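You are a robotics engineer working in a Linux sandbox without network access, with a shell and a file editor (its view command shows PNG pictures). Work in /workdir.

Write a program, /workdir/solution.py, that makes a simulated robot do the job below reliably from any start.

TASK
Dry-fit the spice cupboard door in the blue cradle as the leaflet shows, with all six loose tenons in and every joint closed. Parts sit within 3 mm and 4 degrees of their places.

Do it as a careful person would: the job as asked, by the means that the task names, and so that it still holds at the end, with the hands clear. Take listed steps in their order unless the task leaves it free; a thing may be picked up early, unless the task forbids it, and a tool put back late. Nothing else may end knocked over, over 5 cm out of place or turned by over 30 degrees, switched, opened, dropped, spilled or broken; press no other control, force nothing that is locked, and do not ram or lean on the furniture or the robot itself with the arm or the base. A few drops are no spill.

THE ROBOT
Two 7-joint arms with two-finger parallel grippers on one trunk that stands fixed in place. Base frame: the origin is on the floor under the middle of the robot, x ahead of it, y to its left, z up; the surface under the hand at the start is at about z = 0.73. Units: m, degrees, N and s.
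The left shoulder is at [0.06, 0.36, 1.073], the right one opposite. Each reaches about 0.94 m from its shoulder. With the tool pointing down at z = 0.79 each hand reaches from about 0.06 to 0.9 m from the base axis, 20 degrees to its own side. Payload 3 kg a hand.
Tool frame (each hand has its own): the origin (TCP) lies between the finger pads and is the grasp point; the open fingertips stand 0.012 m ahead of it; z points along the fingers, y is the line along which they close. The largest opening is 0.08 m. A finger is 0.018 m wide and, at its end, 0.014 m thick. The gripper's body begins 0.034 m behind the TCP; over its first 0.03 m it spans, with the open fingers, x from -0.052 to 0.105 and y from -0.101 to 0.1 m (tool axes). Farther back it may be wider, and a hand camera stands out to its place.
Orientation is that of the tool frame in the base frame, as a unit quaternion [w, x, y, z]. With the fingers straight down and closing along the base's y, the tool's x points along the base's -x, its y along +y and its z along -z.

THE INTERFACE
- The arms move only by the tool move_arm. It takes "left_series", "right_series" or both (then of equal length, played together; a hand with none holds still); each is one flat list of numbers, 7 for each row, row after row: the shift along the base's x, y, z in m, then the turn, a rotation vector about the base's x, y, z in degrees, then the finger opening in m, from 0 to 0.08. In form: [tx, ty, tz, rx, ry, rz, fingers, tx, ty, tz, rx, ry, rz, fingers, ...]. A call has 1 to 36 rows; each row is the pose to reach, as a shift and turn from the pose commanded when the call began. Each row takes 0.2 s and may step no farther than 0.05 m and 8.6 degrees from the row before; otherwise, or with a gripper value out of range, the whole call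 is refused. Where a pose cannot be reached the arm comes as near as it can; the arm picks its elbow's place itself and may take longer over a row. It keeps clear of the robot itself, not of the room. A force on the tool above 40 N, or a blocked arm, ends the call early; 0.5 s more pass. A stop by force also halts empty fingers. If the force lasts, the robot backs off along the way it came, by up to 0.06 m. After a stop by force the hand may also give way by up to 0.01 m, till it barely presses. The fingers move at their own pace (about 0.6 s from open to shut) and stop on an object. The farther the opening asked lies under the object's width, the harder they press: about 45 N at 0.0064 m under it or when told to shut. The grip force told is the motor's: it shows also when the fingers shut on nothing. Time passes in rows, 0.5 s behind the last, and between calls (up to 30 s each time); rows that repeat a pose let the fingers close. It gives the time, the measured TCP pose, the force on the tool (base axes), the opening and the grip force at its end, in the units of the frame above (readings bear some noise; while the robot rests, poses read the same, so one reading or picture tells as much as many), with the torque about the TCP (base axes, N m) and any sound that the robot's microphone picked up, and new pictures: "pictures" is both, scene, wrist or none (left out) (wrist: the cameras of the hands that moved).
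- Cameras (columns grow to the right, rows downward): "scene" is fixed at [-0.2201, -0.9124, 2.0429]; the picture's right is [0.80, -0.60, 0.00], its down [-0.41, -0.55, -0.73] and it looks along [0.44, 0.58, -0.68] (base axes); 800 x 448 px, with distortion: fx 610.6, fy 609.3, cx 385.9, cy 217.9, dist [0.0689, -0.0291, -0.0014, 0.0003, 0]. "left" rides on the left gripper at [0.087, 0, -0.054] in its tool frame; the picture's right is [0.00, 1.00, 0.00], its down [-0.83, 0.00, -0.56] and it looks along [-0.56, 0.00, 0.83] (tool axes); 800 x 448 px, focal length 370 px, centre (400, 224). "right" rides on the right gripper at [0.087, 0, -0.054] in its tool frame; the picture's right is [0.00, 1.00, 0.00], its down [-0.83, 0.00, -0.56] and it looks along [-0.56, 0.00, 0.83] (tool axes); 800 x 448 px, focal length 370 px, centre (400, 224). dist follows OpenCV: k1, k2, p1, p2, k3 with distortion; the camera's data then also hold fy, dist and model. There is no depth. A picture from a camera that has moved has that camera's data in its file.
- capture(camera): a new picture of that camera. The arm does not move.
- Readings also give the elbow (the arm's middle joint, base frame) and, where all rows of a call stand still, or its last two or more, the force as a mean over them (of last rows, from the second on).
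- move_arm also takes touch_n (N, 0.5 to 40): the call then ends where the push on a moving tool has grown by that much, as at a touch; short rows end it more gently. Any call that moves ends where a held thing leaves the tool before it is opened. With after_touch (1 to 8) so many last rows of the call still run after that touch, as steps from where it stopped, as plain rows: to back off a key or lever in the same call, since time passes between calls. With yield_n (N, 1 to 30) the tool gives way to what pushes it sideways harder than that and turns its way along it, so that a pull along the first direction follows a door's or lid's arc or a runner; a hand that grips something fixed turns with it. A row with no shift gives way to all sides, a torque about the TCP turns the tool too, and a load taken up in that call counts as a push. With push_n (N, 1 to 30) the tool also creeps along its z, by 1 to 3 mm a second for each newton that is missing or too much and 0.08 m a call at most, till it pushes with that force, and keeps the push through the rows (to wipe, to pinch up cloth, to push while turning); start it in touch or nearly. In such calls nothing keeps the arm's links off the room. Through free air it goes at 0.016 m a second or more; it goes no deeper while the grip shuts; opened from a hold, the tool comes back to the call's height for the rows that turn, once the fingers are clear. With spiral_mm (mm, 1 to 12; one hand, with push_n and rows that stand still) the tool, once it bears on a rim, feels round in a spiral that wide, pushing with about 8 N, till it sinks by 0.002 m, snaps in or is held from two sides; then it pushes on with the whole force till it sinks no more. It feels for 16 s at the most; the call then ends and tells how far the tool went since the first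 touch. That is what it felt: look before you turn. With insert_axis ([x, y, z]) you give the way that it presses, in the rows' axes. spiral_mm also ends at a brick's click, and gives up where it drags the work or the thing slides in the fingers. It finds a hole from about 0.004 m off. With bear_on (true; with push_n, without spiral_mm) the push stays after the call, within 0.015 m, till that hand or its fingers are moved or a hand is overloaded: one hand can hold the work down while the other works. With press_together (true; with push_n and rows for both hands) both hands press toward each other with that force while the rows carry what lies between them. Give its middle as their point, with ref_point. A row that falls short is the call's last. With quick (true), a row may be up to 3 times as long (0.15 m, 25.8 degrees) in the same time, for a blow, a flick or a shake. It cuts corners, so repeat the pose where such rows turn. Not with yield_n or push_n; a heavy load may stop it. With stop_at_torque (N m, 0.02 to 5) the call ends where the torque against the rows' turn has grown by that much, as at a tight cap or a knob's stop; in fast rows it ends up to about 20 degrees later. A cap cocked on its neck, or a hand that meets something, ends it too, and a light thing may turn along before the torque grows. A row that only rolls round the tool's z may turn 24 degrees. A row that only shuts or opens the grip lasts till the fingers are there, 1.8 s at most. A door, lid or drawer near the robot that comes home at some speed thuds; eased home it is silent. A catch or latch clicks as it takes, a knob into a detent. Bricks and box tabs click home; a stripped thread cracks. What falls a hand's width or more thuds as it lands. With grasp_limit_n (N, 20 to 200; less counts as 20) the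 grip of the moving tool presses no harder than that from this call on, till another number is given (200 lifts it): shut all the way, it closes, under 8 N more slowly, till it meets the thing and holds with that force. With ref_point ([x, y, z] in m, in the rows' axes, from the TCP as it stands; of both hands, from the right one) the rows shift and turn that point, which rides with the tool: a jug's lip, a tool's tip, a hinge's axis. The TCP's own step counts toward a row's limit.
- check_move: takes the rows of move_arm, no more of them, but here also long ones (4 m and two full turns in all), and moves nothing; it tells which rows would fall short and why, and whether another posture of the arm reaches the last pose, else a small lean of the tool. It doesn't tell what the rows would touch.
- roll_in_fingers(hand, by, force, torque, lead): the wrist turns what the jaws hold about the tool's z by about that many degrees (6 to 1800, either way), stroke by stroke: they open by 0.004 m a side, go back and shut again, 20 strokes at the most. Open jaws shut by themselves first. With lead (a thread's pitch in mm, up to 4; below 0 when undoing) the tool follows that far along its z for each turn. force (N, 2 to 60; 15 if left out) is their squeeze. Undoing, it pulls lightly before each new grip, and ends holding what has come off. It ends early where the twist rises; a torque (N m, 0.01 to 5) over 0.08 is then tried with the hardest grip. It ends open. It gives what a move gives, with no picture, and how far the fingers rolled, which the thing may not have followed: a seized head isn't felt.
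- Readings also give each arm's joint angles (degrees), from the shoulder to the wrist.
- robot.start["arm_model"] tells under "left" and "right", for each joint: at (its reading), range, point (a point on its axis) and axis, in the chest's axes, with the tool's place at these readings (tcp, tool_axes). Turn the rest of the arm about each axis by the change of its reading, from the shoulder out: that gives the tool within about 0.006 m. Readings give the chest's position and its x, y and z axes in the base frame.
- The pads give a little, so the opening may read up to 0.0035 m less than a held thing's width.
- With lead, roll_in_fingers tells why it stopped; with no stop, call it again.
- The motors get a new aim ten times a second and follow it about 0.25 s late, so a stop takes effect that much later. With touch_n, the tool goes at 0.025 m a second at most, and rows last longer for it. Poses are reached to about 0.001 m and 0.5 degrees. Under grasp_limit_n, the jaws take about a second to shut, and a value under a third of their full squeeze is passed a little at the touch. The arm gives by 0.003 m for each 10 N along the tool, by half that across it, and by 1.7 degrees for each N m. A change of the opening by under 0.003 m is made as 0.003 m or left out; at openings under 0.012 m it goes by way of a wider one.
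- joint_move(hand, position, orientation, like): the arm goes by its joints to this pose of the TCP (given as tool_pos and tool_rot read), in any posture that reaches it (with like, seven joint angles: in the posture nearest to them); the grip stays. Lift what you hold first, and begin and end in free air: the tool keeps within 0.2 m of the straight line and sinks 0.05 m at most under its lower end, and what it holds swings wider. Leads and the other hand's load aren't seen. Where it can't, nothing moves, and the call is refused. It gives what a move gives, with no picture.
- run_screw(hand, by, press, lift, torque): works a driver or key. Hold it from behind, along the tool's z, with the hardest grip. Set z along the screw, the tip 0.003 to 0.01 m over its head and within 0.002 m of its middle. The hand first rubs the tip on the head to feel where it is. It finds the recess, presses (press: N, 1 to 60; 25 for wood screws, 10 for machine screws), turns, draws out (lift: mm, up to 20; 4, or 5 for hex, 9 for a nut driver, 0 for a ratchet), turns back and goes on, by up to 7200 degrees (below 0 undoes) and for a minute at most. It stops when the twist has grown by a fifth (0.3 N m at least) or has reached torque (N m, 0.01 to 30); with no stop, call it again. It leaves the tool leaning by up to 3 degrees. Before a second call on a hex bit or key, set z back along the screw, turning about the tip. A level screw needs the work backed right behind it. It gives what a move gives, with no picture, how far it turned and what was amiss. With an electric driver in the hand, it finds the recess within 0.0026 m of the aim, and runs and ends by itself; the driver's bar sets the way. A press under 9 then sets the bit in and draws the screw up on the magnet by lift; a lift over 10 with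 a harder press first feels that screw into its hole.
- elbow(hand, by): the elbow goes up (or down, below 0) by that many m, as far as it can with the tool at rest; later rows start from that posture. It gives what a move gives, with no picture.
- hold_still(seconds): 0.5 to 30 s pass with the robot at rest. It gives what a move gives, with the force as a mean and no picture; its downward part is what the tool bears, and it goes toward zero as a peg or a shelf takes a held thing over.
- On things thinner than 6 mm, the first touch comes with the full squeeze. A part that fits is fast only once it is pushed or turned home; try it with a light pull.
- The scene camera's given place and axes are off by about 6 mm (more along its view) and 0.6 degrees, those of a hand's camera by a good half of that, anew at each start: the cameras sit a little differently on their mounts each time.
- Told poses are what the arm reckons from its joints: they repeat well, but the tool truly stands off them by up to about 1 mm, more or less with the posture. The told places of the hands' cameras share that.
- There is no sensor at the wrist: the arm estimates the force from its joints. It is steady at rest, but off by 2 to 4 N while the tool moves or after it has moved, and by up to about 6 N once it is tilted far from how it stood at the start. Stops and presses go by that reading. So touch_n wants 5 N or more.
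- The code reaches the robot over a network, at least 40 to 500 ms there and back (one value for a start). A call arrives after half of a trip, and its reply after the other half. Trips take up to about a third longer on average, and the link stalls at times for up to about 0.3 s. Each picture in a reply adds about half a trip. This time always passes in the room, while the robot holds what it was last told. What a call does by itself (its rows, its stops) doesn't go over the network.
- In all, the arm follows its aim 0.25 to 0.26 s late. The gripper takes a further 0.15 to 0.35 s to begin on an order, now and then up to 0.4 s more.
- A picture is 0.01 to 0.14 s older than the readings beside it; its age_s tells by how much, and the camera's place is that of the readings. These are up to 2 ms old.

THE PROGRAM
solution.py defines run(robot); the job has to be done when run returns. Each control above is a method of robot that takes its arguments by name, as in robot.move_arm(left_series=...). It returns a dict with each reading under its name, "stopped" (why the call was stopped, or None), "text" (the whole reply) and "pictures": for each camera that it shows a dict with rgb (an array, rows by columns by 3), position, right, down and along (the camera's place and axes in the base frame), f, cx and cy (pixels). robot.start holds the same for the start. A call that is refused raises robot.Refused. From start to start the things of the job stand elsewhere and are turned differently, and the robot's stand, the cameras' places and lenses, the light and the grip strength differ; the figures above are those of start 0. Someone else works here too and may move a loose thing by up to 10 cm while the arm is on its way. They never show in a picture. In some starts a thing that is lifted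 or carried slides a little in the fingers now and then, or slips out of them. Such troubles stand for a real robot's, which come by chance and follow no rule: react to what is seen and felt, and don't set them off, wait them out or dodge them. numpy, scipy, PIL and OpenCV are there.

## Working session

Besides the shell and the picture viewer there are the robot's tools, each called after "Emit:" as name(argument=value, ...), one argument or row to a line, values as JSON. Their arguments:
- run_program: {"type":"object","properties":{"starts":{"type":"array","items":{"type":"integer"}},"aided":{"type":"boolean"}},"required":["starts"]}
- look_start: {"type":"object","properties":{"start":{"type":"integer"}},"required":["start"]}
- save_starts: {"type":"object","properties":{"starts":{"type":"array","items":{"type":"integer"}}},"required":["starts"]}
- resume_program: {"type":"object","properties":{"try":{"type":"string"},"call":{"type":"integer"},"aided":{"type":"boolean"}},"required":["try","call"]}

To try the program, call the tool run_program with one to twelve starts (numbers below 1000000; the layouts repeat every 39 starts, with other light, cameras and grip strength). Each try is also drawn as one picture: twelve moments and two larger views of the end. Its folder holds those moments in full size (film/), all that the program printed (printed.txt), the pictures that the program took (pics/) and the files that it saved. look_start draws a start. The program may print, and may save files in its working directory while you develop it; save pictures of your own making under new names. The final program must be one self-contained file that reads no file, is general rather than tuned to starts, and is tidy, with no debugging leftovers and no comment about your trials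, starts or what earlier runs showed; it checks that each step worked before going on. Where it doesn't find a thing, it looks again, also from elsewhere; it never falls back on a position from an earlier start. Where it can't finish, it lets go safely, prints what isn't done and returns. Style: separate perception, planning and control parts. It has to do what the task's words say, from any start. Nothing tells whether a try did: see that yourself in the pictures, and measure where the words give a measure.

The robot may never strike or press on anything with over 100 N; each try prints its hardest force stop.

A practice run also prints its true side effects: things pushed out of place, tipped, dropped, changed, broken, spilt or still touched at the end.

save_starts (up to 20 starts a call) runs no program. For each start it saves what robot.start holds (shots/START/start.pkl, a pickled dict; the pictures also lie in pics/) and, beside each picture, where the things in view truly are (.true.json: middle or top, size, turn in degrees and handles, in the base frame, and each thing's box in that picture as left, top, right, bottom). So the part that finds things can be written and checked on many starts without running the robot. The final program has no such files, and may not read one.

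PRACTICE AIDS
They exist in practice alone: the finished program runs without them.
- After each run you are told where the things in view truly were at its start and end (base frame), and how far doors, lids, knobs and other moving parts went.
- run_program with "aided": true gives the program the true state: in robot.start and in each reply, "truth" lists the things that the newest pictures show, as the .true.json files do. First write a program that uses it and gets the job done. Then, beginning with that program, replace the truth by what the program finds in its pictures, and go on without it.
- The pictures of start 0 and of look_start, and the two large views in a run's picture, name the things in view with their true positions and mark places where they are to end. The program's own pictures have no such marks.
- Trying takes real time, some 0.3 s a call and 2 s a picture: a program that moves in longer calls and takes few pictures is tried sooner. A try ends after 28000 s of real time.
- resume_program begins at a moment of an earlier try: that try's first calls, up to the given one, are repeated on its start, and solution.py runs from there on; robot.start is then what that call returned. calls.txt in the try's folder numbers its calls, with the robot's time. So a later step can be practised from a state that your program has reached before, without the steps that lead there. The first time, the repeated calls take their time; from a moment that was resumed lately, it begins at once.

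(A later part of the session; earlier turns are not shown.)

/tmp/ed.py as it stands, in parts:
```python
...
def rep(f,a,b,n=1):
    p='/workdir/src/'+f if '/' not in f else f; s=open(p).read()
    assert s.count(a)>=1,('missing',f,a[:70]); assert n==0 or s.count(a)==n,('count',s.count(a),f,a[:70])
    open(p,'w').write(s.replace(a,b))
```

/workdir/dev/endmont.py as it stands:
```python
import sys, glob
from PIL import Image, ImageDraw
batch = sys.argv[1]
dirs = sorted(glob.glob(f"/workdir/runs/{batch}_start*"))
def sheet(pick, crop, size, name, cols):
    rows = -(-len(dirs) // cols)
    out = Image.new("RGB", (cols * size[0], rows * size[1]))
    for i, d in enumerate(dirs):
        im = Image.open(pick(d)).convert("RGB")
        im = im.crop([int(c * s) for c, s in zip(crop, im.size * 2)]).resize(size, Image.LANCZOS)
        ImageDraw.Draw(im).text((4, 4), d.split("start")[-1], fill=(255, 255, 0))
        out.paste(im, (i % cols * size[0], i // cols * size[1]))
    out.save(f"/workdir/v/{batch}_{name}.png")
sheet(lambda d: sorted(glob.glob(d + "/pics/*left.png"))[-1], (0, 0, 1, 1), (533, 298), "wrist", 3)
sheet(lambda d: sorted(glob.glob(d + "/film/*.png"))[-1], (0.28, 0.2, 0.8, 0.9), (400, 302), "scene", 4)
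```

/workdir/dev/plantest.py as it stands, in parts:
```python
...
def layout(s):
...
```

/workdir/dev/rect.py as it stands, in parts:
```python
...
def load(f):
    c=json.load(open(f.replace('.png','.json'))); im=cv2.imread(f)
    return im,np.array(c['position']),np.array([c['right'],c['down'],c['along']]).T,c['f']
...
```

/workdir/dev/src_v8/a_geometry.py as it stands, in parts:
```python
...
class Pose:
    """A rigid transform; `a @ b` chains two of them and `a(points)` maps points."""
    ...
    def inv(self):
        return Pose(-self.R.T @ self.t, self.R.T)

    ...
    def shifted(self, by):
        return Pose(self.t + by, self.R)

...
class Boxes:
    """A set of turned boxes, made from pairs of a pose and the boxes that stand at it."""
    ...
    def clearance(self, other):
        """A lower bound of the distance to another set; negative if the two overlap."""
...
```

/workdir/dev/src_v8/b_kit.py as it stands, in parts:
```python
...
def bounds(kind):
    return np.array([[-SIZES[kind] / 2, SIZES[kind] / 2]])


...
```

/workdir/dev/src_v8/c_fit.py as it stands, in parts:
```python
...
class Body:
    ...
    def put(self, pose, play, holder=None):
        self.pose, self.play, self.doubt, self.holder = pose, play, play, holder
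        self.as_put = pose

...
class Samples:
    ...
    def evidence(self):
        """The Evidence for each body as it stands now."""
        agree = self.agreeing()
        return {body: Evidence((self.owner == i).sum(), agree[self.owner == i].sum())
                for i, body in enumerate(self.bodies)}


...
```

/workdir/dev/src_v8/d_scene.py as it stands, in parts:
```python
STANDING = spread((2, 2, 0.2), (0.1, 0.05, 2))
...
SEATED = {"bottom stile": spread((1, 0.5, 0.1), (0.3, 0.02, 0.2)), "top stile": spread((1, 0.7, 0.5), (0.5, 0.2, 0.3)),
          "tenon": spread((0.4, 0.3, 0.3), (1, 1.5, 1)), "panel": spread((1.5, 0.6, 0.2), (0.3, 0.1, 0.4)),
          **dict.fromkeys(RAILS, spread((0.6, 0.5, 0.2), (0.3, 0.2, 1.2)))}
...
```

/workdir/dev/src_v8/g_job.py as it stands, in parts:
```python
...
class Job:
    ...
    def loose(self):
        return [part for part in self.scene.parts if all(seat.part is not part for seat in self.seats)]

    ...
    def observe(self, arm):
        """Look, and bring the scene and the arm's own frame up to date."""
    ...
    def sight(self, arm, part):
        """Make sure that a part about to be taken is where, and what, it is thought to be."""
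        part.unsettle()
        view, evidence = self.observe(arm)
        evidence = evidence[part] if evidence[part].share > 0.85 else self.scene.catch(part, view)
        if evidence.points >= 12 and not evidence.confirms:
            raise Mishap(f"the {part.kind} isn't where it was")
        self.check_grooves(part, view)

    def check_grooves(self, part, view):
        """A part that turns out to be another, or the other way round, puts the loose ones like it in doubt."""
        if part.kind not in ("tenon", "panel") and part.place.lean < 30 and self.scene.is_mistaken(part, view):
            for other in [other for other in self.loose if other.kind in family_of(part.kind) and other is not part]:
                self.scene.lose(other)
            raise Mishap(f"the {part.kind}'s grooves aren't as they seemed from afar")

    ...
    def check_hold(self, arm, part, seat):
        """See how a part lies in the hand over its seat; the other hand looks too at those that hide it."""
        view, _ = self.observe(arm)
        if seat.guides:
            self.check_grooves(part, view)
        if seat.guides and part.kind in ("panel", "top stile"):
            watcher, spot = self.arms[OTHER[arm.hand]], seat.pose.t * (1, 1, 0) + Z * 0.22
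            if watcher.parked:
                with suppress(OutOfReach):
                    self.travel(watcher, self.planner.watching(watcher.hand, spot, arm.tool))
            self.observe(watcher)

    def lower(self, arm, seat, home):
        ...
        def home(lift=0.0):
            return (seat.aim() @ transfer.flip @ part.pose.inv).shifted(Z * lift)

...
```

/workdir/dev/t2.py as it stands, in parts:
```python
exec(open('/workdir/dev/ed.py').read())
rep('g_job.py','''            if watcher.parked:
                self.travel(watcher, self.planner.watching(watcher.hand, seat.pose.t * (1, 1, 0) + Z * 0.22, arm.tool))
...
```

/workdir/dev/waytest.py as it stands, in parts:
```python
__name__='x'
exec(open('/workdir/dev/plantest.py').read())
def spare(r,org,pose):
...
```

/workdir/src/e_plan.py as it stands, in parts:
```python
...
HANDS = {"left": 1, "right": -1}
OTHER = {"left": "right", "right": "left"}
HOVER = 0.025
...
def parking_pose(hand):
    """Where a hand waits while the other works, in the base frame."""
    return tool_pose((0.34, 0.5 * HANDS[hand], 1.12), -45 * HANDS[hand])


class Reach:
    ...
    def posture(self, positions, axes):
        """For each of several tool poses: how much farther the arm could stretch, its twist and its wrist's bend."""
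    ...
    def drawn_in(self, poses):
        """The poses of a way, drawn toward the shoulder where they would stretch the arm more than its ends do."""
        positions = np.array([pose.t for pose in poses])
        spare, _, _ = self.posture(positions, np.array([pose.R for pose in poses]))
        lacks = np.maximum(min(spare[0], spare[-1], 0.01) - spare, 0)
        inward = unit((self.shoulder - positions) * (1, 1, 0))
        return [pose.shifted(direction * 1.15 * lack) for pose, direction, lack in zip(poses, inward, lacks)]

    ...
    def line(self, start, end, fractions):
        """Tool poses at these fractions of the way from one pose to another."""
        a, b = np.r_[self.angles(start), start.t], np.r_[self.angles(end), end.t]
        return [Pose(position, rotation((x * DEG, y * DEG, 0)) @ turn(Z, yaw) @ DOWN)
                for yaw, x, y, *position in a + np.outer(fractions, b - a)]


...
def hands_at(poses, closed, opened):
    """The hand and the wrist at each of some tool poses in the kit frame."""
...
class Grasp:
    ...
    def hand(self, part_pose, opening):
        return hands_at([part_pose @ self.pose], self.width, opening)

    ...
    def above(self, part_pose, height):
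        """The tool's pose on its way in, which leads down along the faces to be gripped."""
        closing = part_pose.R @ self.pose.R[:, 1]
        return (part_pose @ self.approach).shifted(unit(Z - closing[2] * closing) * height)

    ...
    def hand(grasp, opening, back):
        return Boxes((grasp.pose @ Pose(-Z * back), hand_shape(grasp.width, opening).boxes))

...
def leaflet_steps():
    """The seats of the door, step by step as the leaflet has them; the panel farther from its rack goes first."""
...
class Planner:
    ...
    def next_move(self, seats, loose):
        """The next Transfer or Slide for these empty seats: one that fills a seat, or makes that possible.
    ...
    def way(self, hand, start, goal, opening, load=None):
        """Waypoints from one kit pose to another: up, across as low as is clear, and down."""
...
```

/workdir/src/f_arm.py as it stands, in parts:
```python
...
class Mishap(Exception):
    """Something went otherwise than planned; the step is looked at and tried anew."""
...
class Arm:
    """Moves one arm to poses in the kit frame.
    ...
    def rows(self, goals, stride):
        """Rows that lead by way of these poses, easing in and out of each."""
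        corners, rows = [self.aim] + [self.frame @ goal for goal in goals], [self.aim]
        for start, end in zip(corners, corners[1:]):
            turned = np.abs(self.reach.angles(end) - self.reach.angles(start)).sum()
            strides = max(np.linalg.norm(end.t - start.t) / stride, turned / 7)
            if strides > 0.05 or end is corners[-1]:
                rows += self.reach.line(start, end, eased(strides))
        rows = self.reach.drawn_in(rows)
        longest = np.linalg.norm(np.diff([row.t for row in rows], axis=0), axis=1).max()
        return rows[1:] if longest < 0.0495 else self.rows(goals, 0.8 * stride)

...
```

```bash
cd /workdir; export OMP_NUM_THREADS=1 OPENBLAS_NUM_THREADS=1; cat > /tmp/e.py <<'E'
exec(open('/workdir/dev/ed.py').read())
rep('f_arm.py','return rows[1:] if longest < 0.0495 else self.rows(goals, 0.8 * stride)','return self.rows(goals, 0.8 * stride) if longest > 0.0495 and stride > 0.02 else rows[1:]')
E
python3 /tmp/e.py; cat > dev/waytest2.py <<'E'
__name__='x'
exec(open('/workdir/dev/plantest.py').read())
for s in (map(int,sys.argv[1:]) if len(sys.argv)>1 else range(39)):
    org,sc,pl=layout(s); loose=list(sc.parts); out=[]; kit=Pose(org); at={h:kit.inv@parking_pose(h) for h in HANDS}; n=0
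    for step in leaflet_steps():
        for _ in range(10):
            seats=[x for x in step if x.part is None]
            if not seats: break
            t=pl.next_move(seats,loose); n+=1
            if t is None: out.append('FAIL '+seats[0].name); break
            r=pl.reaches[t.hand]; at[OTHER[t.hand]]=kit.inv@parking_pose(OTHER[t.hand])
            def worst(start,W,tag,opening,load=None):
                a=Arm.__new__(Arm); a.aim=kit@start; a.frame=kit; a.reach=r
                rows=a.rows(W,0.035 if load else 0.048)
                P=[start,*W]; line=[kit@start]+[q for x,y in zip(P,P[1:]) for q in r.line(kit@x,kit@y,np.linspace(0,1,30))]
                D=r.drawn_in(line); sh=np.array([np.linalg.norm(d.t-l.t) for d,l in zip(D,line)])
                if sh.max()>1e-4:
                    around=pl.around(); moved=[kit.inv@d for d,x in zip(D,sh) if x>1e-4]
                    ch=hands_at(moved,0,opening).clearance(around)
                    cl=Boxes(*[(p@load.pose,bounds(load.kind)) for p in moved]).clearance(around) if load else 9
                    sp=r.posture(np.array([p.t for p in rows]),np.array([p.R for p in rows]))[0].min()
                    step=np.linalg.norm(np.diff([p.t for p in [a.aim]+rows],axis=0),axis=1).max()
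                    out.append('%s%s:%s in%.0f hand%.0f load%.0f spare%.0f step%.0f'%(tag,t.hand[0],t.seat.name,sh.max()*1000,ch*1000,cl*1000,sp*1000,step*1000))
            worst(at[t.hand],pl.way(t.hand,at[t.hand],t.grasp.above(t.part.pose,0.045),t.opening),'E',t.opening)
            start=(t.part.pose@t.grasp.pose).shifted(Z*0.035); home=t.seat.pose@t.flip@t.grasp.pose
            t.part.put(t.grasp.pose.inv,t.grasp.play,types.SimpleNamespace(tool=start))
            worst(start,pl.way(t.hand,start,home.shifted(Z*(t.seat.depth+HOVER)),t.grasp.width,t.part),'L',t.grasp.width,t.part)
            t.part.put(t.seat.pose,SEATED[t.part.kind] if t.seat.depth else STANDING); at[t.hand]=home.shifted(Z*0.055)
            if t.seat in step: t.seat.part=t.part; loose.remove(t.part)
    print(s,n,out,flush=True) if out or any('FAIL' in o for o in out) else None
E
time python3 dev/waytest2.py
```

```text
2 13 ['Ll:right rail in19 hand66 load71 spare10 step35']
5 16 ['Lr:right panel in13 hand90 load40 spare10 step32']
10 13 ['Ll:left panel in32 hand39 load40 spare10 step33']
17 13 ['Ll:left panel in34 hand17 load17 spare1 step33']
22 13 ['Ll:left panel in26 hand70 load40 spare10 step33']
26 13 ['Ll:left panel in26 hand70 load40 spare10 step33']
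30 13 ['Ll:left panel in26 hand70 load40 spare10 step33']
31 15 ['Ll:a free spot in8 hand45 load72 spare10 step34']
33 13 ['Ll:right rail in19 hand66 load71 spare10 step34']
34 16 ['Lr:right panel in13 hand90 load40 spare10 step32']
35 13 ['Ll:left panel in32 hand36 load36 spare10 step33']
37 13 ['Ll:left panel in32 hand36 load36 spare10 step33']
real	0m27.994s
user	0m27.891s
sys	0m0.072s
```

```bash
cd /workdir; export OMP_NUM_THREADS=1 OPENBLAS_NUM_THREADS=1; sed 's|                    out.append(.%s%s:%s in|                    print(org,[ (w.t*1000).round() for w in P], r.posture(np.array([(kit@p).t for p in P]),np.array([p.R for p in P]))[0]*1000,[round(180-p.lean) for p in P],[round(p.yaw) for p in P]); print((r.posture(np.array([p.t for p in rows]),np.array([p.R for p in rows]))[0]*1000).round())\n&|' dev/waytest2.py > /tmp/w.py; python3 /tmp/w.py 17 26
```

```text
[0.73 0.16 0.74] [array([ -10., -290.,  164.]), array([ -10., -290.,  347.]), array([  0.,  70., 347.]), array([  0.,  70., 332.])] [  1.21 -28.01  87.81  92.73] [10, 10, 10, 10] [90, 90, 90, 90]
[ 1.  1.  2.  2.  3.  4.  4.  4.  4.  2.  4. 18. 31. 43. 54. 64. 72. 79. 84. 87. 88. 89. 92. 93.]
17 13 ['Ll:left panel in34 hand17 load17 spare1 step33']
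[0.68 0.16 0.74] [array([ -10., -290.,  163.]), array([ -10., -290.,  346.]), array([  0.,  70., 346.]), array([  0.,  70., 331.])] [ 20.07 -12.54 127.02 132.4 ] [0, 0, 0, 0] [90, 90, 90, 90]
[ 19.  18.  14.  10.  11.  12.  12.  12.  12.  10.  23.  40.  55.  69.  82.  94. 104. 113. 121. 125. 127. 128. 131. 132.]
26 13 ['Ll:left panel in26 hand70 load40 spare10 step33']
```

```bash
cd /workdir; export OMP_NUM_THREADS=1 OPENBLAS_NUM_THREADS=1; cat > /tmp/e.py <<'E'
exec(open('/workdir/dev/ed.py').read())
rep('g_job.py','''        view, _ = self.observe(arm)
        if seat.guides:
            self.check_grooves(part, view)
        if seat.guides and part.kind in ("panel", "top stile"):
''','''        view, evidence = self.observe(arm)
        if not seat.guides:
            return
        self.check_grooves(part, view)
        if part.kind in ("panel", "top stile"):
''')
rep('g_job.py','''            self.observe(watcher)
''','''            _, evidence = self.observe(watcher)
        if evidence[part].denies:
            raise Mishap(f"the {part.kind} has shifted too far in the fingers")
''')
E
python3 /tmp/e.py; awk 'length>120' src/*.py; sed -n 327,365p src/c_fit.py; python3 dev/plantest.py | grep -c -v FAIL; ./build.sh; cat dev/sum.sh
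```

```text
def fit_view(view, bodies, loose=(), others=(), calibrate=False, blur=2.5):
    """Adjust the view and those of the bodies that are `loose` till their edges match the picture.

    `others` only hide edges. With `calibrate`, the camera's mount and the kit's place are
    adjusted as well. Returns the Evidence for each body.
    """
    cal = view.calibration
    unknown = [(view, "arm_error")] + [(body, "pose") for body in loose]
    information = np.diag(np.concatenate([view.doubt, *(body.doubt for body in loose)]) ** -2)
    if calibrate:
        unknown += [(cal, "mount"), (cal, "kit")]
        information = np.pad(information, (0, 12))
        information[-12:, -12:] = np.linalg.inv(cal.covariance)
    priors = [getattr(*slot) for slot in unknown]

    for schedule in narrowing(blur):
        samples = Samples(view, bodies, others)
        if not samples.search(2.5 * schedule[0]):
            return {body: Evidence() for body in bodies}
        standing = np.array([not view.carries(body) for body in bodies])[samples.owner, None]
        for width in schedule:
            points = samples.points()
            columns = [-samples.jacobian(points, cal.mount.inv) * standing]
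            columns += [samples.jacobian(points, view.to_camera(body)) * (samples.owner == bodies.index(body))[:, None]
                        for body in loose]
            if calibrate:
                columns += [-samples.jacobian(points, Pose()), samples.jacobian(points, view.camera.inv) * standing]
            J = np.hstack(columns)
            misses, trust = samples.match(width)
            weighted = J.T * trust * samples.weights()
            drift = np.concatenate([prior.step_to(getattr(*slot)) for prior, slot in zip(priors, unknown)])
            covariance = np.linalg.inv(weighted @ J + information)
            step = covariance @ (weighted @ misses - information @ drift)
            for slot, part in zip(unknown, step.reshape(-1, 6)):
                setattr(*slot, getattr(*slot).nudged(part))
    if calibrate:
        cal.covariance = covariance[-12:, -12:]
    view.doubt, *doubts = np.sqrt(np.diag(covariance)).reshape(-1, 6)
    for body, doubt in zip(loose, doubts):
39
2819 solution.py
#!/bin/bash
# notes of a batch, short
for d in /workdir/runs/$1_*; do echo "$(basename $d): $(grep -E 'MISHAP|NOTE (impasse|drag|hand over|hanging|dropped|planning)|Traceback' $d/log.txt | sed -E 's/the (left|right) arm was stopped: stopped in row [0-9]+ \((left|right) hand\)://; s/; the commanded.*//; s/ at \[.*//; s/(MISHAP|NOTE) +//' | tr -s ' ' | tr '\n' '|' | cut -c1-500) top tries $(awk '/=== top stile/{f=1} f&&/push 8.0/{n++} END{print n}' $d/log.txt)"; done
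```

Emit:
run_program(
  starts=[377,368,361,373,381,386,388,353,356,384,385,382],
)

```text
start 377: the program ran to its end; ended at 757 s after 426 calls; force stops 0; side effects: none; picture: runs/042_start377/film.png
truly, at the start (base frame, m): grooved stile middle [0.495, 0.16, 0.765], turned -90.0 degrees; grooved stile middle [0.565, 0.16, 0.765], turned -90.0 degrees; end rail middle [0.577, 0.498, 0.801], turned -45.0 degrees; twin groove rail middle [0.48, 0.445, 0.801], turned -60.0 degrees; end rail middle [0.542, 0.364, 0.801], turned 160.0 degrees; painted door panel middle [0.675, -0.13, 0.812], turned -90.0 degrees; painted door panel middle [0.735, -0.13, 0.812], turned -90.0 degrees; loose tenon middle [0.505, -0.085, 0.763], turned -90.0 degrees; loose tenon middle [0.505, -0.132, 0.763], turned -90.0 degrees; loose tenon middle [0.505, -0.179, 0.763], turned -90.0 degrees; loose tenon middle [0.56, -0.085, 0.763], turned -90.0 degrees; loose tenon middle [0.56, -0.132, 0.763], turned -90.0 degrees; loose tenon middle [0.56, -0.179, 0.763], turned -90.0 degrees; cross screwdriver middle [0.88, -0.151, 0.831], turned -90.0 degrees; door kit board middle [0.625, 0.16, 0.75], turned -90.0 degrees; door cradle middle [0.685, 0.16, 0.757], turned -90.0 degrees
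truly, at the end (base frame, m): grooved stile middle [0.685, 0.16, 0.773], turned -90.0 degrees; grooved stile middle [0.685, 0.16, 0.943], turned -90.0 degrees; end rail middle [0.685, 0.301, 0.858], turned -90.0 degrees; twin groove rail middle [0.685, 0.161, 0.858], turned -90.0 degrees; end rail middle [0.685, 0.019, 0.858], turned 90.0 degrees; painted door panel middle [0.685, 0.23, 0.857], turned -90.0 degrees; painted door panel middle [0.685, 0.09, 0.857], turned -90.0 degrees
truly, parts that move: way bar (green end pushed in: it drives in; red: o slides from -5 (shut) to 5 (open) mm: 5 at the start, 5 to 5 on the way, 5 at the end
The door is dry-fitted in the cradle.

start 368: the program ran to its end; ended at 756 s after 436 calls; force stops 0; side effects: none; picture: runs/042_start368/film.png
truly, at the start (base frame, m): grooved stile middle [0.545, 0.16, 0.765], turned -90.0 degrees; grooved stile middle [0.615, 0.16, 0.765], turned -90.0 degrees; end rail middle [0.731, 0.504, 0.801], turned -61.0 degrees; twin groove rail middle [0.649, 0.522, 0.801], turned -9.0 degrees; end rail middle [0.53, 0.427, 0.801], turned 70.0 degrees; painted door panel middle [0.722, -0.13, 0.812], turned -90.0 degrees; painted door panel middle [0.782, -0.13, 0.812], turned -90.0 degrees; loose tenon middle [0.555, -0.085, 0.763], turned -90.0 degrees; loose tenon middle [0.555, -0.132, 0.763], turned -90.0 degrees; loose tenon middle [0.555, -0.179, 0.763], turned -90.0 degrees; loose tenon middle [0.61, -0.085, 0.763], turned -90.0 degrees; loose tenon middle [0.61, -0.132, 0.763], turned -90.0 degrees; loose tenon middle [0.61, -0.179, 0.763], turned -90.0 degrees; door kit board middle [0.675, 0.16, 0.75], turned -90.0 degrees; electric cross screwdriver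 middle [0.929, -0.067, 0.889], turned -90.0 degrees; cross screwdriver middle [0.93, -0.151, 0.831], turned -90.0 degrees
truly, at the end (base frame, m): grooved stile middle [0.735, 0.159, 0.773], turned -90.0 degrees; grooved stile middle [0.734, 0.159, 0.943], turned -90.0 degrees; end rail middle [0.735, 0.3, 0.858], turned -90.0 degrees; twin groove rail middle [0.735, 0.159, 0.858], turned -90.0 degrees; end rail middle [0.734, 0.018, 0.858], turned 90.0 degrees; painted door panel middle [0.734, 0.229, 0.857], turned -90.0 degrees; painted door panel middle [0.734, 0.09, 0.857], turned -90.0 degrees
truly, parts that move: way bar (green end pushed in: it drives in; red: o slides from -5 (shut) to 5 (open) mm: 5 at the start, 5 to 5 on the way, 5 at the end; electric cross screwdriver shaft turns from 0 (shut) to 360 (open) degrees: 0 at the start, 0 to 0 on the way, 0 at the end
The door is dry-fitted in the cradle.

start 361: the program ran to its end; ended at 871 s after 430 calls; force stops 0; side effects: none; picture: runs/042_start361/film.png
truly, at the start (base frame, m): grooved stile middle [0.437, 0.02, 0.761], turned 94.0 degrees; grooved stile middle [0.565, 0.11, 0.765], turned -90.0 degrees; end rail middle [0.444, 0.289, 0.801], turned -175.0 degrees; twin groove rail middle [0.698, 0.434, 0.801], turned -25.0 degrees; end rail middle [0.576, 0.326, 0.801], turned -8.0 degrees; painted door panel middle [0.675, -0.18, 0.812], turned -90.0 degrees; painted door panel middle [0.735, -0.18, 0.812], turned -90.0 degrees; loose tenon middle [0.505, -0.135, 0.763], turned -90.0 degrees; loose tenon middle [0.505, -0.182, 0.763], turned -90.0 degrees; loose tenon middle [0.505, -0.229, 0.763], turned -90.0 degrees; loose tenon middle [0.56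, -0.135, 0.763], turned -90.0 degrees; loose tenon middle [0.56, -0.182, 0.763], turned -90.0 degrees; loose tenon middle [0.56, -0.229, 0.763], turned -90.0 degrees; door cradle middle [0.685, 0.11, 0.757], turned -90.0 degrees; door kit board middle [0.625, 0.11, 0.75], turned -90.0 degrees; cross screwdriver middle [0.88, -0.201, 0.831], turned -90.0 degrees
truly, at the end (base frame, m): grooved stile middle [0.686, 0.11, 0.773], turned 90.0 degrees; grooved stile middle [0.685, 0.11, 0.943], turned -90.0 degrees; end rail middle [0.685, -0.031, 0.858], turned 90.0 degrees; twin groove rail middle [0.686, 0.11, 0.858], turned -90.0 degrees; end rail middle [0.686, 0.251, 0.858], turned -91.0 degrees; painted door panel middle [0.685, 0.18, 0.857], turned -90.0 degrees; painted door panel middle [0.685, 0.04, 0.857], turned -90.0 degrees
truly, parts that move: way bar (green end pushed in: it drives in; red: o slides from -5 (shut) to 5 (open) mm: 5 at the start, 5 to 5 on the way, 5 at the end; electric cross screwdriver shaft turns from 0 (shut) to 360 (open) degrees: 0 at the start, 0 to 0 on the way, 0 at the end
The door is dry-fitted in the cradle.

start 373: the program ran to its end; ended at 796 s after 438 calls; force stops 0; side effects: none; picture: runs/042_start373/film.png
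truly, at the start (base frame, m): grooved stile middle [0.495, 0.16, 0.765], turned -90.0 degrees; grooved stile middle [0.565, 0.16, 0.765], turned -90.0 degrees; end rail middle [0.658, 0.516, 0.801], turned -159.0 degrees; twin groove rail middle [0.453, 0.388, 0.801], turned -103.0 degrees; end rail middle [0.773, 0.26, 0.801], turned 132.0 degrees; painted door panel middle [0.672, -0.13, 0.812], turned -90.0 degrees; painted door panel middle [0.732, -0.13, 0.812], turned -90.0 degrees; loose tenon middle [0.505, -0.085, 0.763], turned -90.0 degrees; loose tenon middle [0.505, -0.132, 0.763], turned -90.0 degrees; loose tenon middle [0.505, -0.179, 0.763], turned -90.0 degrees; loose tenon middle [0.56, -0.085, 0.763], turned -90.0 degrees; loose tenon middle [0.56, -0.132, 0.763], turned -90.0 degrees; loose tenon middle [0.56, -0.179, 0.763], turned -90.0 degrees; door cradle middle [0.685, 0.16, 0.757], turned -90.0 degrees; door kit board middle [0.625, 0.16, 0.75], turned -90.0 degrees; electric cross screwdriver middle [0.879, -0.067, 0.889], turned -90.0 degrees
truly, at the end (base frame, m): grooved stile middle [0.685, 0.159, 0.773], turned -90.0 degrees; grooved stile middle [0.685, 0.159, 0.943], turned -90.0 degrees; end rail middle [0.686, 0.3, 0.858], turned -91.0 degrees; twin groove rail middle [0.686, 0.159, 0.858], turned -90.0 degrees; end rail middle [0.686, 0.018, 0.858], turned 90.0 degrees; painted door panel middle [0.685, 0.229, 0.857], turned -90.0 degrees; painted door panel middle [0.685, 0.089, 0.857], turned -90.0 degrees
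truly, parts that move: way bar (green end pushed in: it drives in; red: o slides from -5 (shut) to 5 (open) mm: 5 at the start, 5 to 5 on the way, 5 at the end
The door is dry-fitted in the cradle.

start 381: the program ran to its end; ended at 848 s after 450 calls; force stops 0; side effects: none; picture: runs/042_start381/film.png
truly, at the start (base frame, m): grooved stile middle [0.495, 0.16, 0.765], turned -90.0 degrees; grooved stile middle [0.565, 0.16, 0.765], turned -90.0 degrees; end rail middle [0.496, 0.516, 0.801], turned 111.0 degrees; twin groove rail middle [0.621, 0.518, 0.801], turned -168.0 degrees; end rail middle [0.808, 0.22, 0.801], turned 161.0 degrees; painted door panel middle [0.672, -0.13, 0.812], turned -90.0 degrees; painted door panel middle [0.732, -0.13, 0.812], turned -90.0 degrees; loose tenon middle [0.505, -0.085, 0.763], turned -90.0 degrees; loose tenon middle [0.505, -0.132, 0.763], turned -90.0 degrees; loose tenon middle [0.505, -0.179, 0.763], turned -90.0 degrees; loose tenon middle [0.56, -0.085, 0.763], turned -90.0 degrees; loose tenon middle [0.56, -0.132, 0.763], turned -90.0 degrees; loose tenon middle [0.56, -0.179, 0.763], turned -90.0 degrees; cross screwdriver middle [0.88, -0.151, 0.831], turned -90.0 degrees; electric cross screwdriver middle [0.879, -0.067, 0.889], turned -90.0 degrees; way bar (green end pushed in: it drives in; red: o middle [0.874, -0.067, 0.838], slid to 0.005 (shut -0.005, open 0.005)
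truly, at the end (base frame, m): grooved stile middle [0.685, 0.159, 0.773], turned -90.0 degrees; grooved stile middle [0.685, 0.159, 0.943], turned -90.0 degrees; end rail middle [0.685, 0.3, 0.858], turned -90.0 degrees; twin groove rail middle [0.685, 0.159, 0.858], turned 91.0 degrees; end rail middle [0.685, 0.018, 0.858], turned 90.0 degrees; painted door panel middle [0.685, 0.229, 0.857], turned -90.0 degrees; painted door panel middle [0.685, 0.089, 0.857], turned -90.0 degrees
truly, parts that move: way bar (green end pushed in: it drives in; red: o slides from -5 (shut) to 5 (open) mm: 5 at the start, 5 to 5 on the way, 5 at the end
Trying anew: the left arm was stopped: stopped in row 5 (left hand): the held thing left the tool; the commanded pose is now the measured one.
The door is dry-fitted in the cradle.

start 386: the program ran to its end; ended at 791 s after 438 calls; force stops 0; side effects: none; picture: runs/042_start386/film.png
truly, at the start (base frame, m): grooved stile middle [0.495, 0.11, 0.765], turned -90.0 degrees; grooved stile middle [0.565, 0.11, 0.765], turned -90.0 degrees; end rail middle [0.739, 0.332, 0.801], turned -44.0 degrees; twin groove rail middle [0.484, 0.362, 0.801], turned 166.0 degrees; end rail middle [0.651, 0.457, 0.801], turned -74.0 degrees; painted door panel middle [0.672, -0.18, 0.812], turned -90.0 degrees; painted door panel middle [0.732, -0.18, 0.812], turned -90.0 degrees; loose tenon middle [0.505, -0.135, 0.763], turned -90.0 degrees; loose tenon middle [0.505, -0.182, 0.763], turned -90.0 degrees; loose tenon middle [0.505, -0.229, 0.763], turned -90.0 degrees; loose tenon middle [0.56, -0.135, 0.763], turned -90.0 degrees; loose tenon middle [0.56, -0.182, 0.763], turned -90.0 degrees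; loose tenon middle [0.56, -0.229, 0.763], turned -90.0 degrees; door kit board middle [0.625, 0.11, 0.75], turned -90.0 degrees; door cradle middle [0.685, 0.11, 0.757], turned -90.0 degrees; cross screwdriver middle [0.88, -0.201, 0.831], turned -90.0 degrees
truly, at the end (base frame, m): grooved stile middle [0.685, 0.11, 0.773], turned -90.0 degrees; grooved stile middle [0.685, 0.11, 0.943], turned -90.0 degrees; end rail middle [0.685, 0.251, 0.858], turned -90.0 degrees; twin groove rail middle [0.685, 0.11, 0.858], turned 90.0 degrees; end rail middle [0.685, -0.031, 0.858], turned 89.0 degrees; painted door panel middle [0.685, 0.179, 0.857], turned -90.0 degrees; painted door panel middle [0.685, 0.04, 0.857], turned -90.0 degrees
truly, parts that move: way bar (green end pushed in: it drives in; red: o slides from -5 (shut) to 5 (open) mm: 5 at the start, 5 to 5 on the way, 5 at the end; electric cross screwdriver shaft turns from 0 (shut) to 360 (open) degrees: 0 at the start, 0 to 0 on the way, 0 at the end
The door is dry-fitted in the cradle.

start 388: the program ran to its end; ended at 935 s after 509 calls; force stops 0; side effects: none; picture: runs/042_start388/film.png
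truly, at the start (base frame, m): grooved stile middle [0.495, 0.11, 0.765], turned -90.0 degrees; grooved stile middle [0.565, 0.11, 0.765], turned -90.0 degrees; end rail middle [0.471, 0.422, 0.801], turned 116.0 degrees; twin groove rail middle [0.521, 0.315, 0.801], turned 6.0 degrees; end rail middle [0.692, 0.475, 0.801], turned -13.0 degrees; painted door panel middle [0.672, -0.18, 0.812], turned -90.0 degrees; painted door panel middle [0.732, -0.18, 0.812], turned -90.0 degrees; loose tenon middle [0.505, -0.135, 0.763], turned -90.0 degrees; loose tenon middle [0.505, -0.182, 0.763], turned -90.0 degrees; loose tenon middle [0.505, -0.229, 0.763], turned -90.0 degrees; loose tenon middle [0.56, -0.135, 0.763], turned -90.0 degrees; loose tenon middle [0.56, -0.182, 0.763], turned -90.0 degrees; loose tenon middle [0.56, -0.229, 0.763], turned -90.0 degrees; door cradle middle [0.685, 0.11, 0.757], turned -90.0 degrees; door kit board middle [0.625, 0.11, 0.75], turned -90.0 degrees; door leaflet middle [0.956, 0.286, 0.863], turned -86.0 degrees
truly, at the end (base frame, m): grooved stile middle [0.685, 0.11, 0.773], turned -90.0 degrees; grooved stile middle [0.685, 0.11, 0.943], turned -90.0 degrees; end rail middle [0.685, 0.251, 0.858], turned -90.0 degrees; twin groove rail middle [0.685, 0.11, 0.858], turned -90.0 degrees; end rail middle [0.685, -0.032, 0.858], turned 90.0 degrees; painted door panel middle [0.685, 0.179, 0.857], turned -90.0 degrees; painted door panel middle [0.685, 0.039, 0.857], turned -90.0 degrees
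truly, parts that move: way bar (green end pushed in: it drives in; red: o slides from -5 (shut) to 5 (open) mm: 5 at the start, 5 to 5 on the way, 5 at the end; electric cross screwdriver shaft turns from 0 (shut) to 360 (open) degrees: 0 at the start, 0 to 0 on the way, 0 at the end
Trying anew: the left arm was stopped: stopped in row 18 (left hand): the held thing left the tool; the commanded pose is now the measured one.
Trying anew: the left arm was stopped: stopped in row 11 (left hand): the held thing left the tool; the commanded pose is now the measured one.
The door is dry-fitted in the cradle.

start 353: the program ran to its end; ended at 825 s after 455 calls; force stops 0; side effects: none; picture: runs/042_start353/film.png
truly, at the start (base frame, m): grooved stile middle [0.545, 0.06, 0.765], turned -90.0 degrees; grooved stile middle [0.615, 0.06, 0.765], turned -90.0 degrees; end rail middle [0.686, 0.424, 0.801], turned -158.0 degrees; twin groove rail middle [0.795, 0.385, 0.801], turned -144.0 degrees; end rail middle [0.551, 0.406, 0.801], turned 89.0 degrees; painted door panel middle [0.722, -0.23, 0.812], turned -90.0 degrees; painted door panel middle [0.782, -0.23, 0.812], turned -90.0 degrees; loose tenon middle [0.555, -0.185, 0.763], turned -90.0 degrees; loose tenon middle [0.555, -0.232, 0.763], turned -90.0 degrees; loose tenon middle [0.555, -0.279, 0.763], turned -90.0 degrees; loose tenon middle [0.61, -0.185, 0.763], turned -90.0 degrees; loose tenon middle [0.61, -0.232, 0.763], turned -90.0 degrees; loose tenon middle [0.61, -0.279, 0.763], turned -90.0 degrees; door kit board middle [0.675, 0.06, 0.75], turned -90.0 degrees; door cradle middle [0.735, 0.06, 0.757], turned -90.0 degrees; electric cross screwdriver middle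 [0.929, -0.167, 0.889], turned -90.0 degrees
truly, at the end (base frame, m): grooved stile middle [0.735, 0.059, 0.773], turned -90.0 degrees; grooved stile middle [0.735, 0.06, 0.943], turned -90.0 degrees; end rail middle [0.736, 0.2, 0.858], turned -90.0 degrees; twin groove rail middle [0.736, 0.059, 0.858], turned 89.0 degrees; end rail middle [0.735, -0.081, 0.858], turned 90.0 degrees; painted door panel middle [0.736, 0.13, 0.857], turned -90.0 degrees; painted door panel middle [0.735, -0.011, 0.857], turned -90.0 degrees
truly, parts that move: way bar (green end pushed in: it drives in; red: o slides from -5 (shut) to 5 (open) mm: 5 at the start, 5 to 5 on the way, 5 at the end
The door is dry-fitted in the cradle.

start 356: the program ran to its end; ended at 1001 s after 565 calls; force stops 0; side effects: none; picture: runs/042_start356/film.png
truly, at the start (base frame, m): grooved stile middle [0.595, -0.04, 0.765], turned -90.0 degrees; grooved stile middle [0.665, -0.04, 0.765], turned -90.0 degrees; end rail middle [0.578, 0.259, 0.801], turned 148.0 degrees; twin groove rail middle [0.822, 0.214, 0.801], turned 140.0 degrees; end rail middle [0.702, 0.021, 0.801], turned -97.0 degrees; painted door panel middle [0.772, -0.33, 0.812], turned -90.0 degrees; painted door panel middle [0.835, -0.33, 0.812], turned -90.0 degrees; loose tenon middle [0.605, -0.285, 0.763], turned -90.0 degrees; loose tenon middle [0.605, -0.332, 0.763], turned -90.0 degrees; loose tenon middle [0.605, -0.379, 0.763], turned -90.0 degrees; loose tenon middle [0.66, -0.285, 0.763], turned -90.0 degrees; loose tenon middle [0.66, -0.332, 0.763], turned -90.0 degrees; loose tenon middle [0.66, -0.379, 0.763], turned -90.0 degrees; door kit board middle [0.725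, -0.04, 0.75], turned -90.0 degrees; door cradle middle [0.785, -0.04, 0.757], turned -90.0 degrees
truly, at the end (base frame, m): grooved stile middle [0.785, -0.039, 0.773], turned -90.0 degrees; grooved stile middle [0.785, -0.039, 0.943], turned -90.0 degrees; end rail middle [0.785, -0.18, 0.858], turned 90.0 degrees; twin groove rail middle [0.785, -0.039, 0.858], turned -90.0 degrees; end rail middle [0.785, 0.102, 0.858], turned -90.0 degrees; painted door panel middle [0.785, 0.032, 0.857], turned -90.0 degrees; painted door panel middle [0.785, -0.112, 0.857], turned -90.0 degrees
truly, parts that move: way bar (green end pushed in: it drives in; red: o slides from -5 (shut) to 5 (open) mm: 5 at the start, 5 to 5 on the way, 5 at the end
Trying anew: the right arm was stopped: stopped in row 5 (right hand): the held thing left the tool; the commanded pose is now the measured one.
The door is dry-fitted in the cradle.

start 384: the program ran to its end; ended at 1112 s after 513 calls; force stops 0; side effects: none; picture: runs/042_start384/film.png
truly, at the start (base frame, m): grooved stile middle [0.545, 0.06, 0.765], turned -90.0 degrees; grooved stile middle [0.615, 0.06, 0.765], turned -90.0 degrees; end rail middle [0.816, 0.29, 0.801], turned 101.0 degrees; twin groove rail middle [0.532, 0.296, 0.801], turned -54.0 degrees; end rail middle [0.744, 0.423, 0.801], turned 43.0 degrees; painted door panel middle [0.722, -0.23, 0.812], turned -90.0 degrees; painted door panel middle [0.782, -0.23, 0.812], turned -90.0 degrees; loose tenon middle [0.555, -0.185, 0.763], turned -90.0 degrees; loose tenon middle [0.555, -0.232, 0.763], turned -90.0 degrees; loose tenon middle [0.555, -0.279, 0.763], turned -90.0 degrees; loose tenon middle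 [0.61, -0.185, 0.763], turned -90.0 degrees; loose tenon middle [0.61, -0.232, 0.763], turned -90.0 degrees; loose tenon middle [0.61, -0.279, 0.763], turned -90.0 degrees; door kit board middle [0.675, 0.06, 0.75], turned -90.0 degrees; cross screwdriver middle [0.93, -0.251, 0.831], turned -90.0 degrees; door cradle middle [0.735, 0.06, 0.757], turned -90.0 degrees
truly, at the end (base frame, m): grooved stile middle [0.735, 0.06, 0.773], turned -90.0 degrees; grooved stile middle [0.735, 0.06, 0.943], turned -90.0 degrees; end rail middle [0.736, 0.201, 0.858], turned -90.0 degrees; twin groove rail middle [0.736, 0.06, 0.858], turned -90.0 degrees; end rail middle [0.736, -0.081, 0.858], turned 90.0 degrees; painted door panel middle [0.736, 0.13, 0.857], turned -90.0 degrees; painted door panel middle [0.736, -0.01, 0.857], turned -90.0 degrees
truly, parts that move: way bar (green end pushed in: it drives in; red: o slides from -5 (shut) to 5 (open) mm: 5 at the start, 5 to 5 on the way, 5 at the end; electric cross screwdriver shaft turns from 0 (shut) to 360 (open) degrees: 0 at the start, 0 to 0 on the way, 0 at the end
Trying anew: the left arm was stopped: stopped in row 5 (left hand): the held thing left the tool; the commanded pose is now the measured one.
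Trying anew: the left arm was stopped: stopped in row 1 (left hand): the held thing left the tool; the commanded pose is now the measured one.
The door is dry-fitted in the cradle.

start 385: the program ran to its end; ended at 978 s after 510 calls; force stops 0; side effects: none; picture: runs/042_start385/film.png
truly, at the start (base frame, m): grooved stile middle [0.595, -0.04, 0.765], turned -90.0 degrees; grooved stile middle [0.665, -0.04, 0.765], turned -90.0 degrees; end rail middle [0.681, 0.159, 0.801], turned 0.0 degrees; twin groove rail middle [0.609, 0.325, 0.801], turned -49.0 degrees; end rail middle [0.709, 0.293, 0.801], turned 26.0 degrees; painted door panel middle [0.772, -0.33, 0.812], turned -90.0 degrees; painted door panel middle [0.832, -0.33, 0.812], turned -90.0 degrees; loose tenon middle [0.605, -0.285, 0.763], turned -90.0 degrees; loose tenon middle [0.605, -0.332, 0.763], turned -90.0 degrees; loose tenon middle [0.605, -0.379, 0.763], turned -90.0 degrees; loose tenon middle [0.66, -0.285, 0.763], turned -90.0 degrees; loose tenon middle [0.66, -0.332, 0.763], turned -90.0 degrees; loose tenon middle [0.66, -0.379, 0.763], turned -90.0 degrees; door kit board middle [0.725, -0.04, 0.75], turned -90.0 degrees; door cradle middle [0.785, -0.04, 0.757], turned -90.0 degrees; electric cross screwdriver middle [0.979, -0.267, 0.889], turned -90.0 degrees
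truly, at the end (base frame, m): grooved stile middle [0.785, -0.039, 0.773], turned -90.0 degrees; grooved stile middle [0.785, -0.039, 0.943], turned -90.0 degrees; end rail middle [0.786, -0.18, 0.858], turned 90.0 degrees; twin groove rail middle [0.785, -0.039, 0.858], turned 90.0 degrees; end rail middle [0.785, 0.102, 0.858], turned -90.0 degrees; painted door panel middle [0.785, 0.031, 0.857], turned -90.0 degrees; painted door panel middle [0.786, -0.109, 0.857], turned -90.0 degrees
truly, parts that move: way bar (green end pushed in: it drives in; red: o slides from -5 (shut) to 5 (open) mm: 5 at the start, 5 to 5 on the way, 5 at the end; electric cross screwdriver shaft turns from 0 (shut) to 360 (open) degrees: 0 at the start, 0 to 0 on the way, 0 at the end
The door is dry-fitted in the cradle.

start 382: the program ran to its end; ended at 831 s after 488 calls; force stops 0; side effects: none; picture: runs/042_start382/film.png
truly, at the start (base frame, m): grooved stile middle [0.545, 0.11, 0.765], turned -90.0 degrees; grooved stile middle [0.615, 0.11, 0.765], turned -90.0 degrees; end rail middle [0.775, 0.37, 0.801], turned -16.0 degrees; twin groove rail middle [0.848, 0.245, 0.801], turned -109.0 degrees; end rail middle [0.57, 0.466, 0.801], turned 124.0 degrees; painted door panel middle [0.722, -0.18, 0.812], turned -90.0 degrees; painted door panel middle [0.782, -0.18, 0.812], turned -90.0 degrees; loose tenon middle [0.555, -0.135, 0.763], turned -90.0 degrees; loose tenon middle [0.555, -0.182, 0.763], turned -90.0 degrees; loose tenon middle [0.555, -0.229, 0.763], turned -90.0 degrees; loose tenon middle [0.61, -0.135, 0.763], turned -90.0 degrees; loose tenon middle [0.61, -0.182, 0.763], turned -90.0 degrees; loose tenon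 middle [0.61, -0.229, 0.763], turned -90.0 degrees; door kit board middle [0.675, 0.11, 0.75], turned -90.0 degrees; door cradle middle [0.735, 0.11, 0.757], turned -90.0 degrees; electric cross screwdriver middle [0.929, -0.117, 0.889], turned -90.0 degrees
truly, at the end (base frame, m): grooved stile middle [0.735, 0.109, 0.773], turned -90.0 degrees; grooved stile middle [0.735, 0.109, 0.943], turned -90.0 degrees; end rail middle [0.735, 0.25, 0.858], turned -90.0 degrees; twin groove rail middle [0.735, 0.109, 0.858], turned -90.0 degrees; end rail middle [0.735, -0.032, 0.858], turned 90.0 degrees; painted door panel middle [0.735, 0.18, 0.857], turned -90.0 degrees; painted door panel middle [0.735, 0.039, 0.857], turned -90.0 degrees
truly, parts that move: way bar (green end pushed in: it drives in; red: o slides from -5 (shut) to 5 (open) mm: 5 at the start, 5 to 5 on the way, 5 at the end; electric cross screwdriver shaft turns from 0 (shut) to 360 (open) degrees: 0 at the start, 0 to 0 on the way, 0 at the end
The door is dry-fitted in the cradle.
```

```bash
cd /workdir; export OMP_NUM_THREADS=1 OPENBLAS_NUM_THREADS=1; dev/sum.sh 042; python3 dev/oor.py | grep ^042; grep -h "!!" runs/042*/log.txt | grep -v "held thing" | cut -c1-200 | sed -E 's/^ *[0-9]+ +//' | sort | uniq -c | sort -rn | head; python3 dev/endmont.py 042; grep -n "panel" src/b_kit.py
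```

```text
042_start353:  top tries 1
042_start356: 437 the held thing left the tool|461 hand over top stile to top stile|491 hanging end|504 dropped True| top tries 2
042_start361:  top tries 1
042_start368:  top tries 1
042_start373:  top tries 1
042_start377:  top tries 1
042_start381: 366 the held thing left the tool| top tries 1
042_start382: 426 hanging end|429 dropped True| top tries 1
042_start384:  39 the held thing left the tool|235 the held thing left the tool| top tries 1
042_start385: 446 hanging end|449 dropped True| top tries 1
042_start386:  top tries 1
042_start388: 147 the held thing left the tool|170 hand over end rail to right rail|216 the held thing left the tool| top tries 1
5:    "tenon": (22, 8, 40), "panel": (104, 6, 138)}.items()}
7:FAMILIES = (("bottom stile",), ("top stile",), ("panel",), RAILS, ("tenon",))
123:    "panel": Shape().block((-52, 52), (-3, 3), (-69, 69), 2)}
159:               + [("panel", standing("panel", x, y, RACK_FLOOR)) for x, y in PANEL_SLOTS]
161:RACK_DEPTHS = {"tenon": 15 * MM, "panel": 24 * MM, "bottom stile": 14 * MM, "top stile": 14 * MM}
```

View /workdir/v/042_wrist.png

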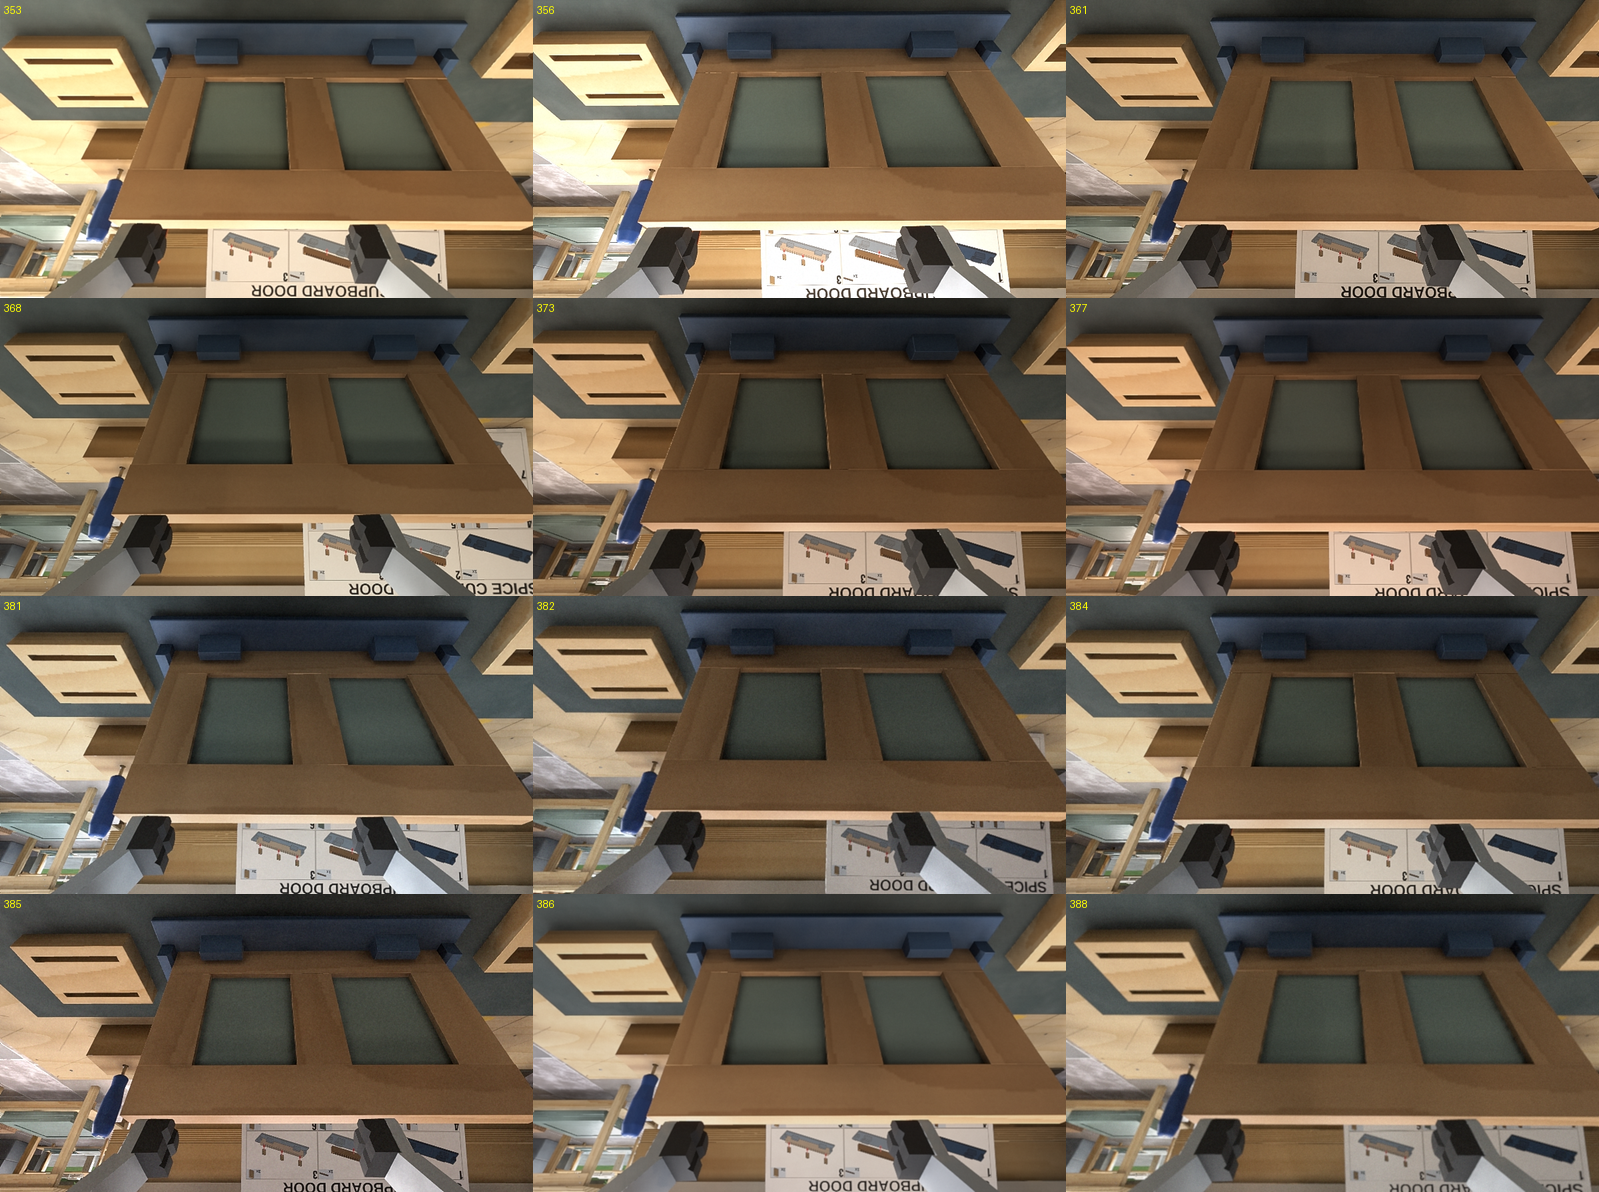

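```bash
cd /workdir; cp -r src dev/src_v9; echo saved
```

```text
saved
```

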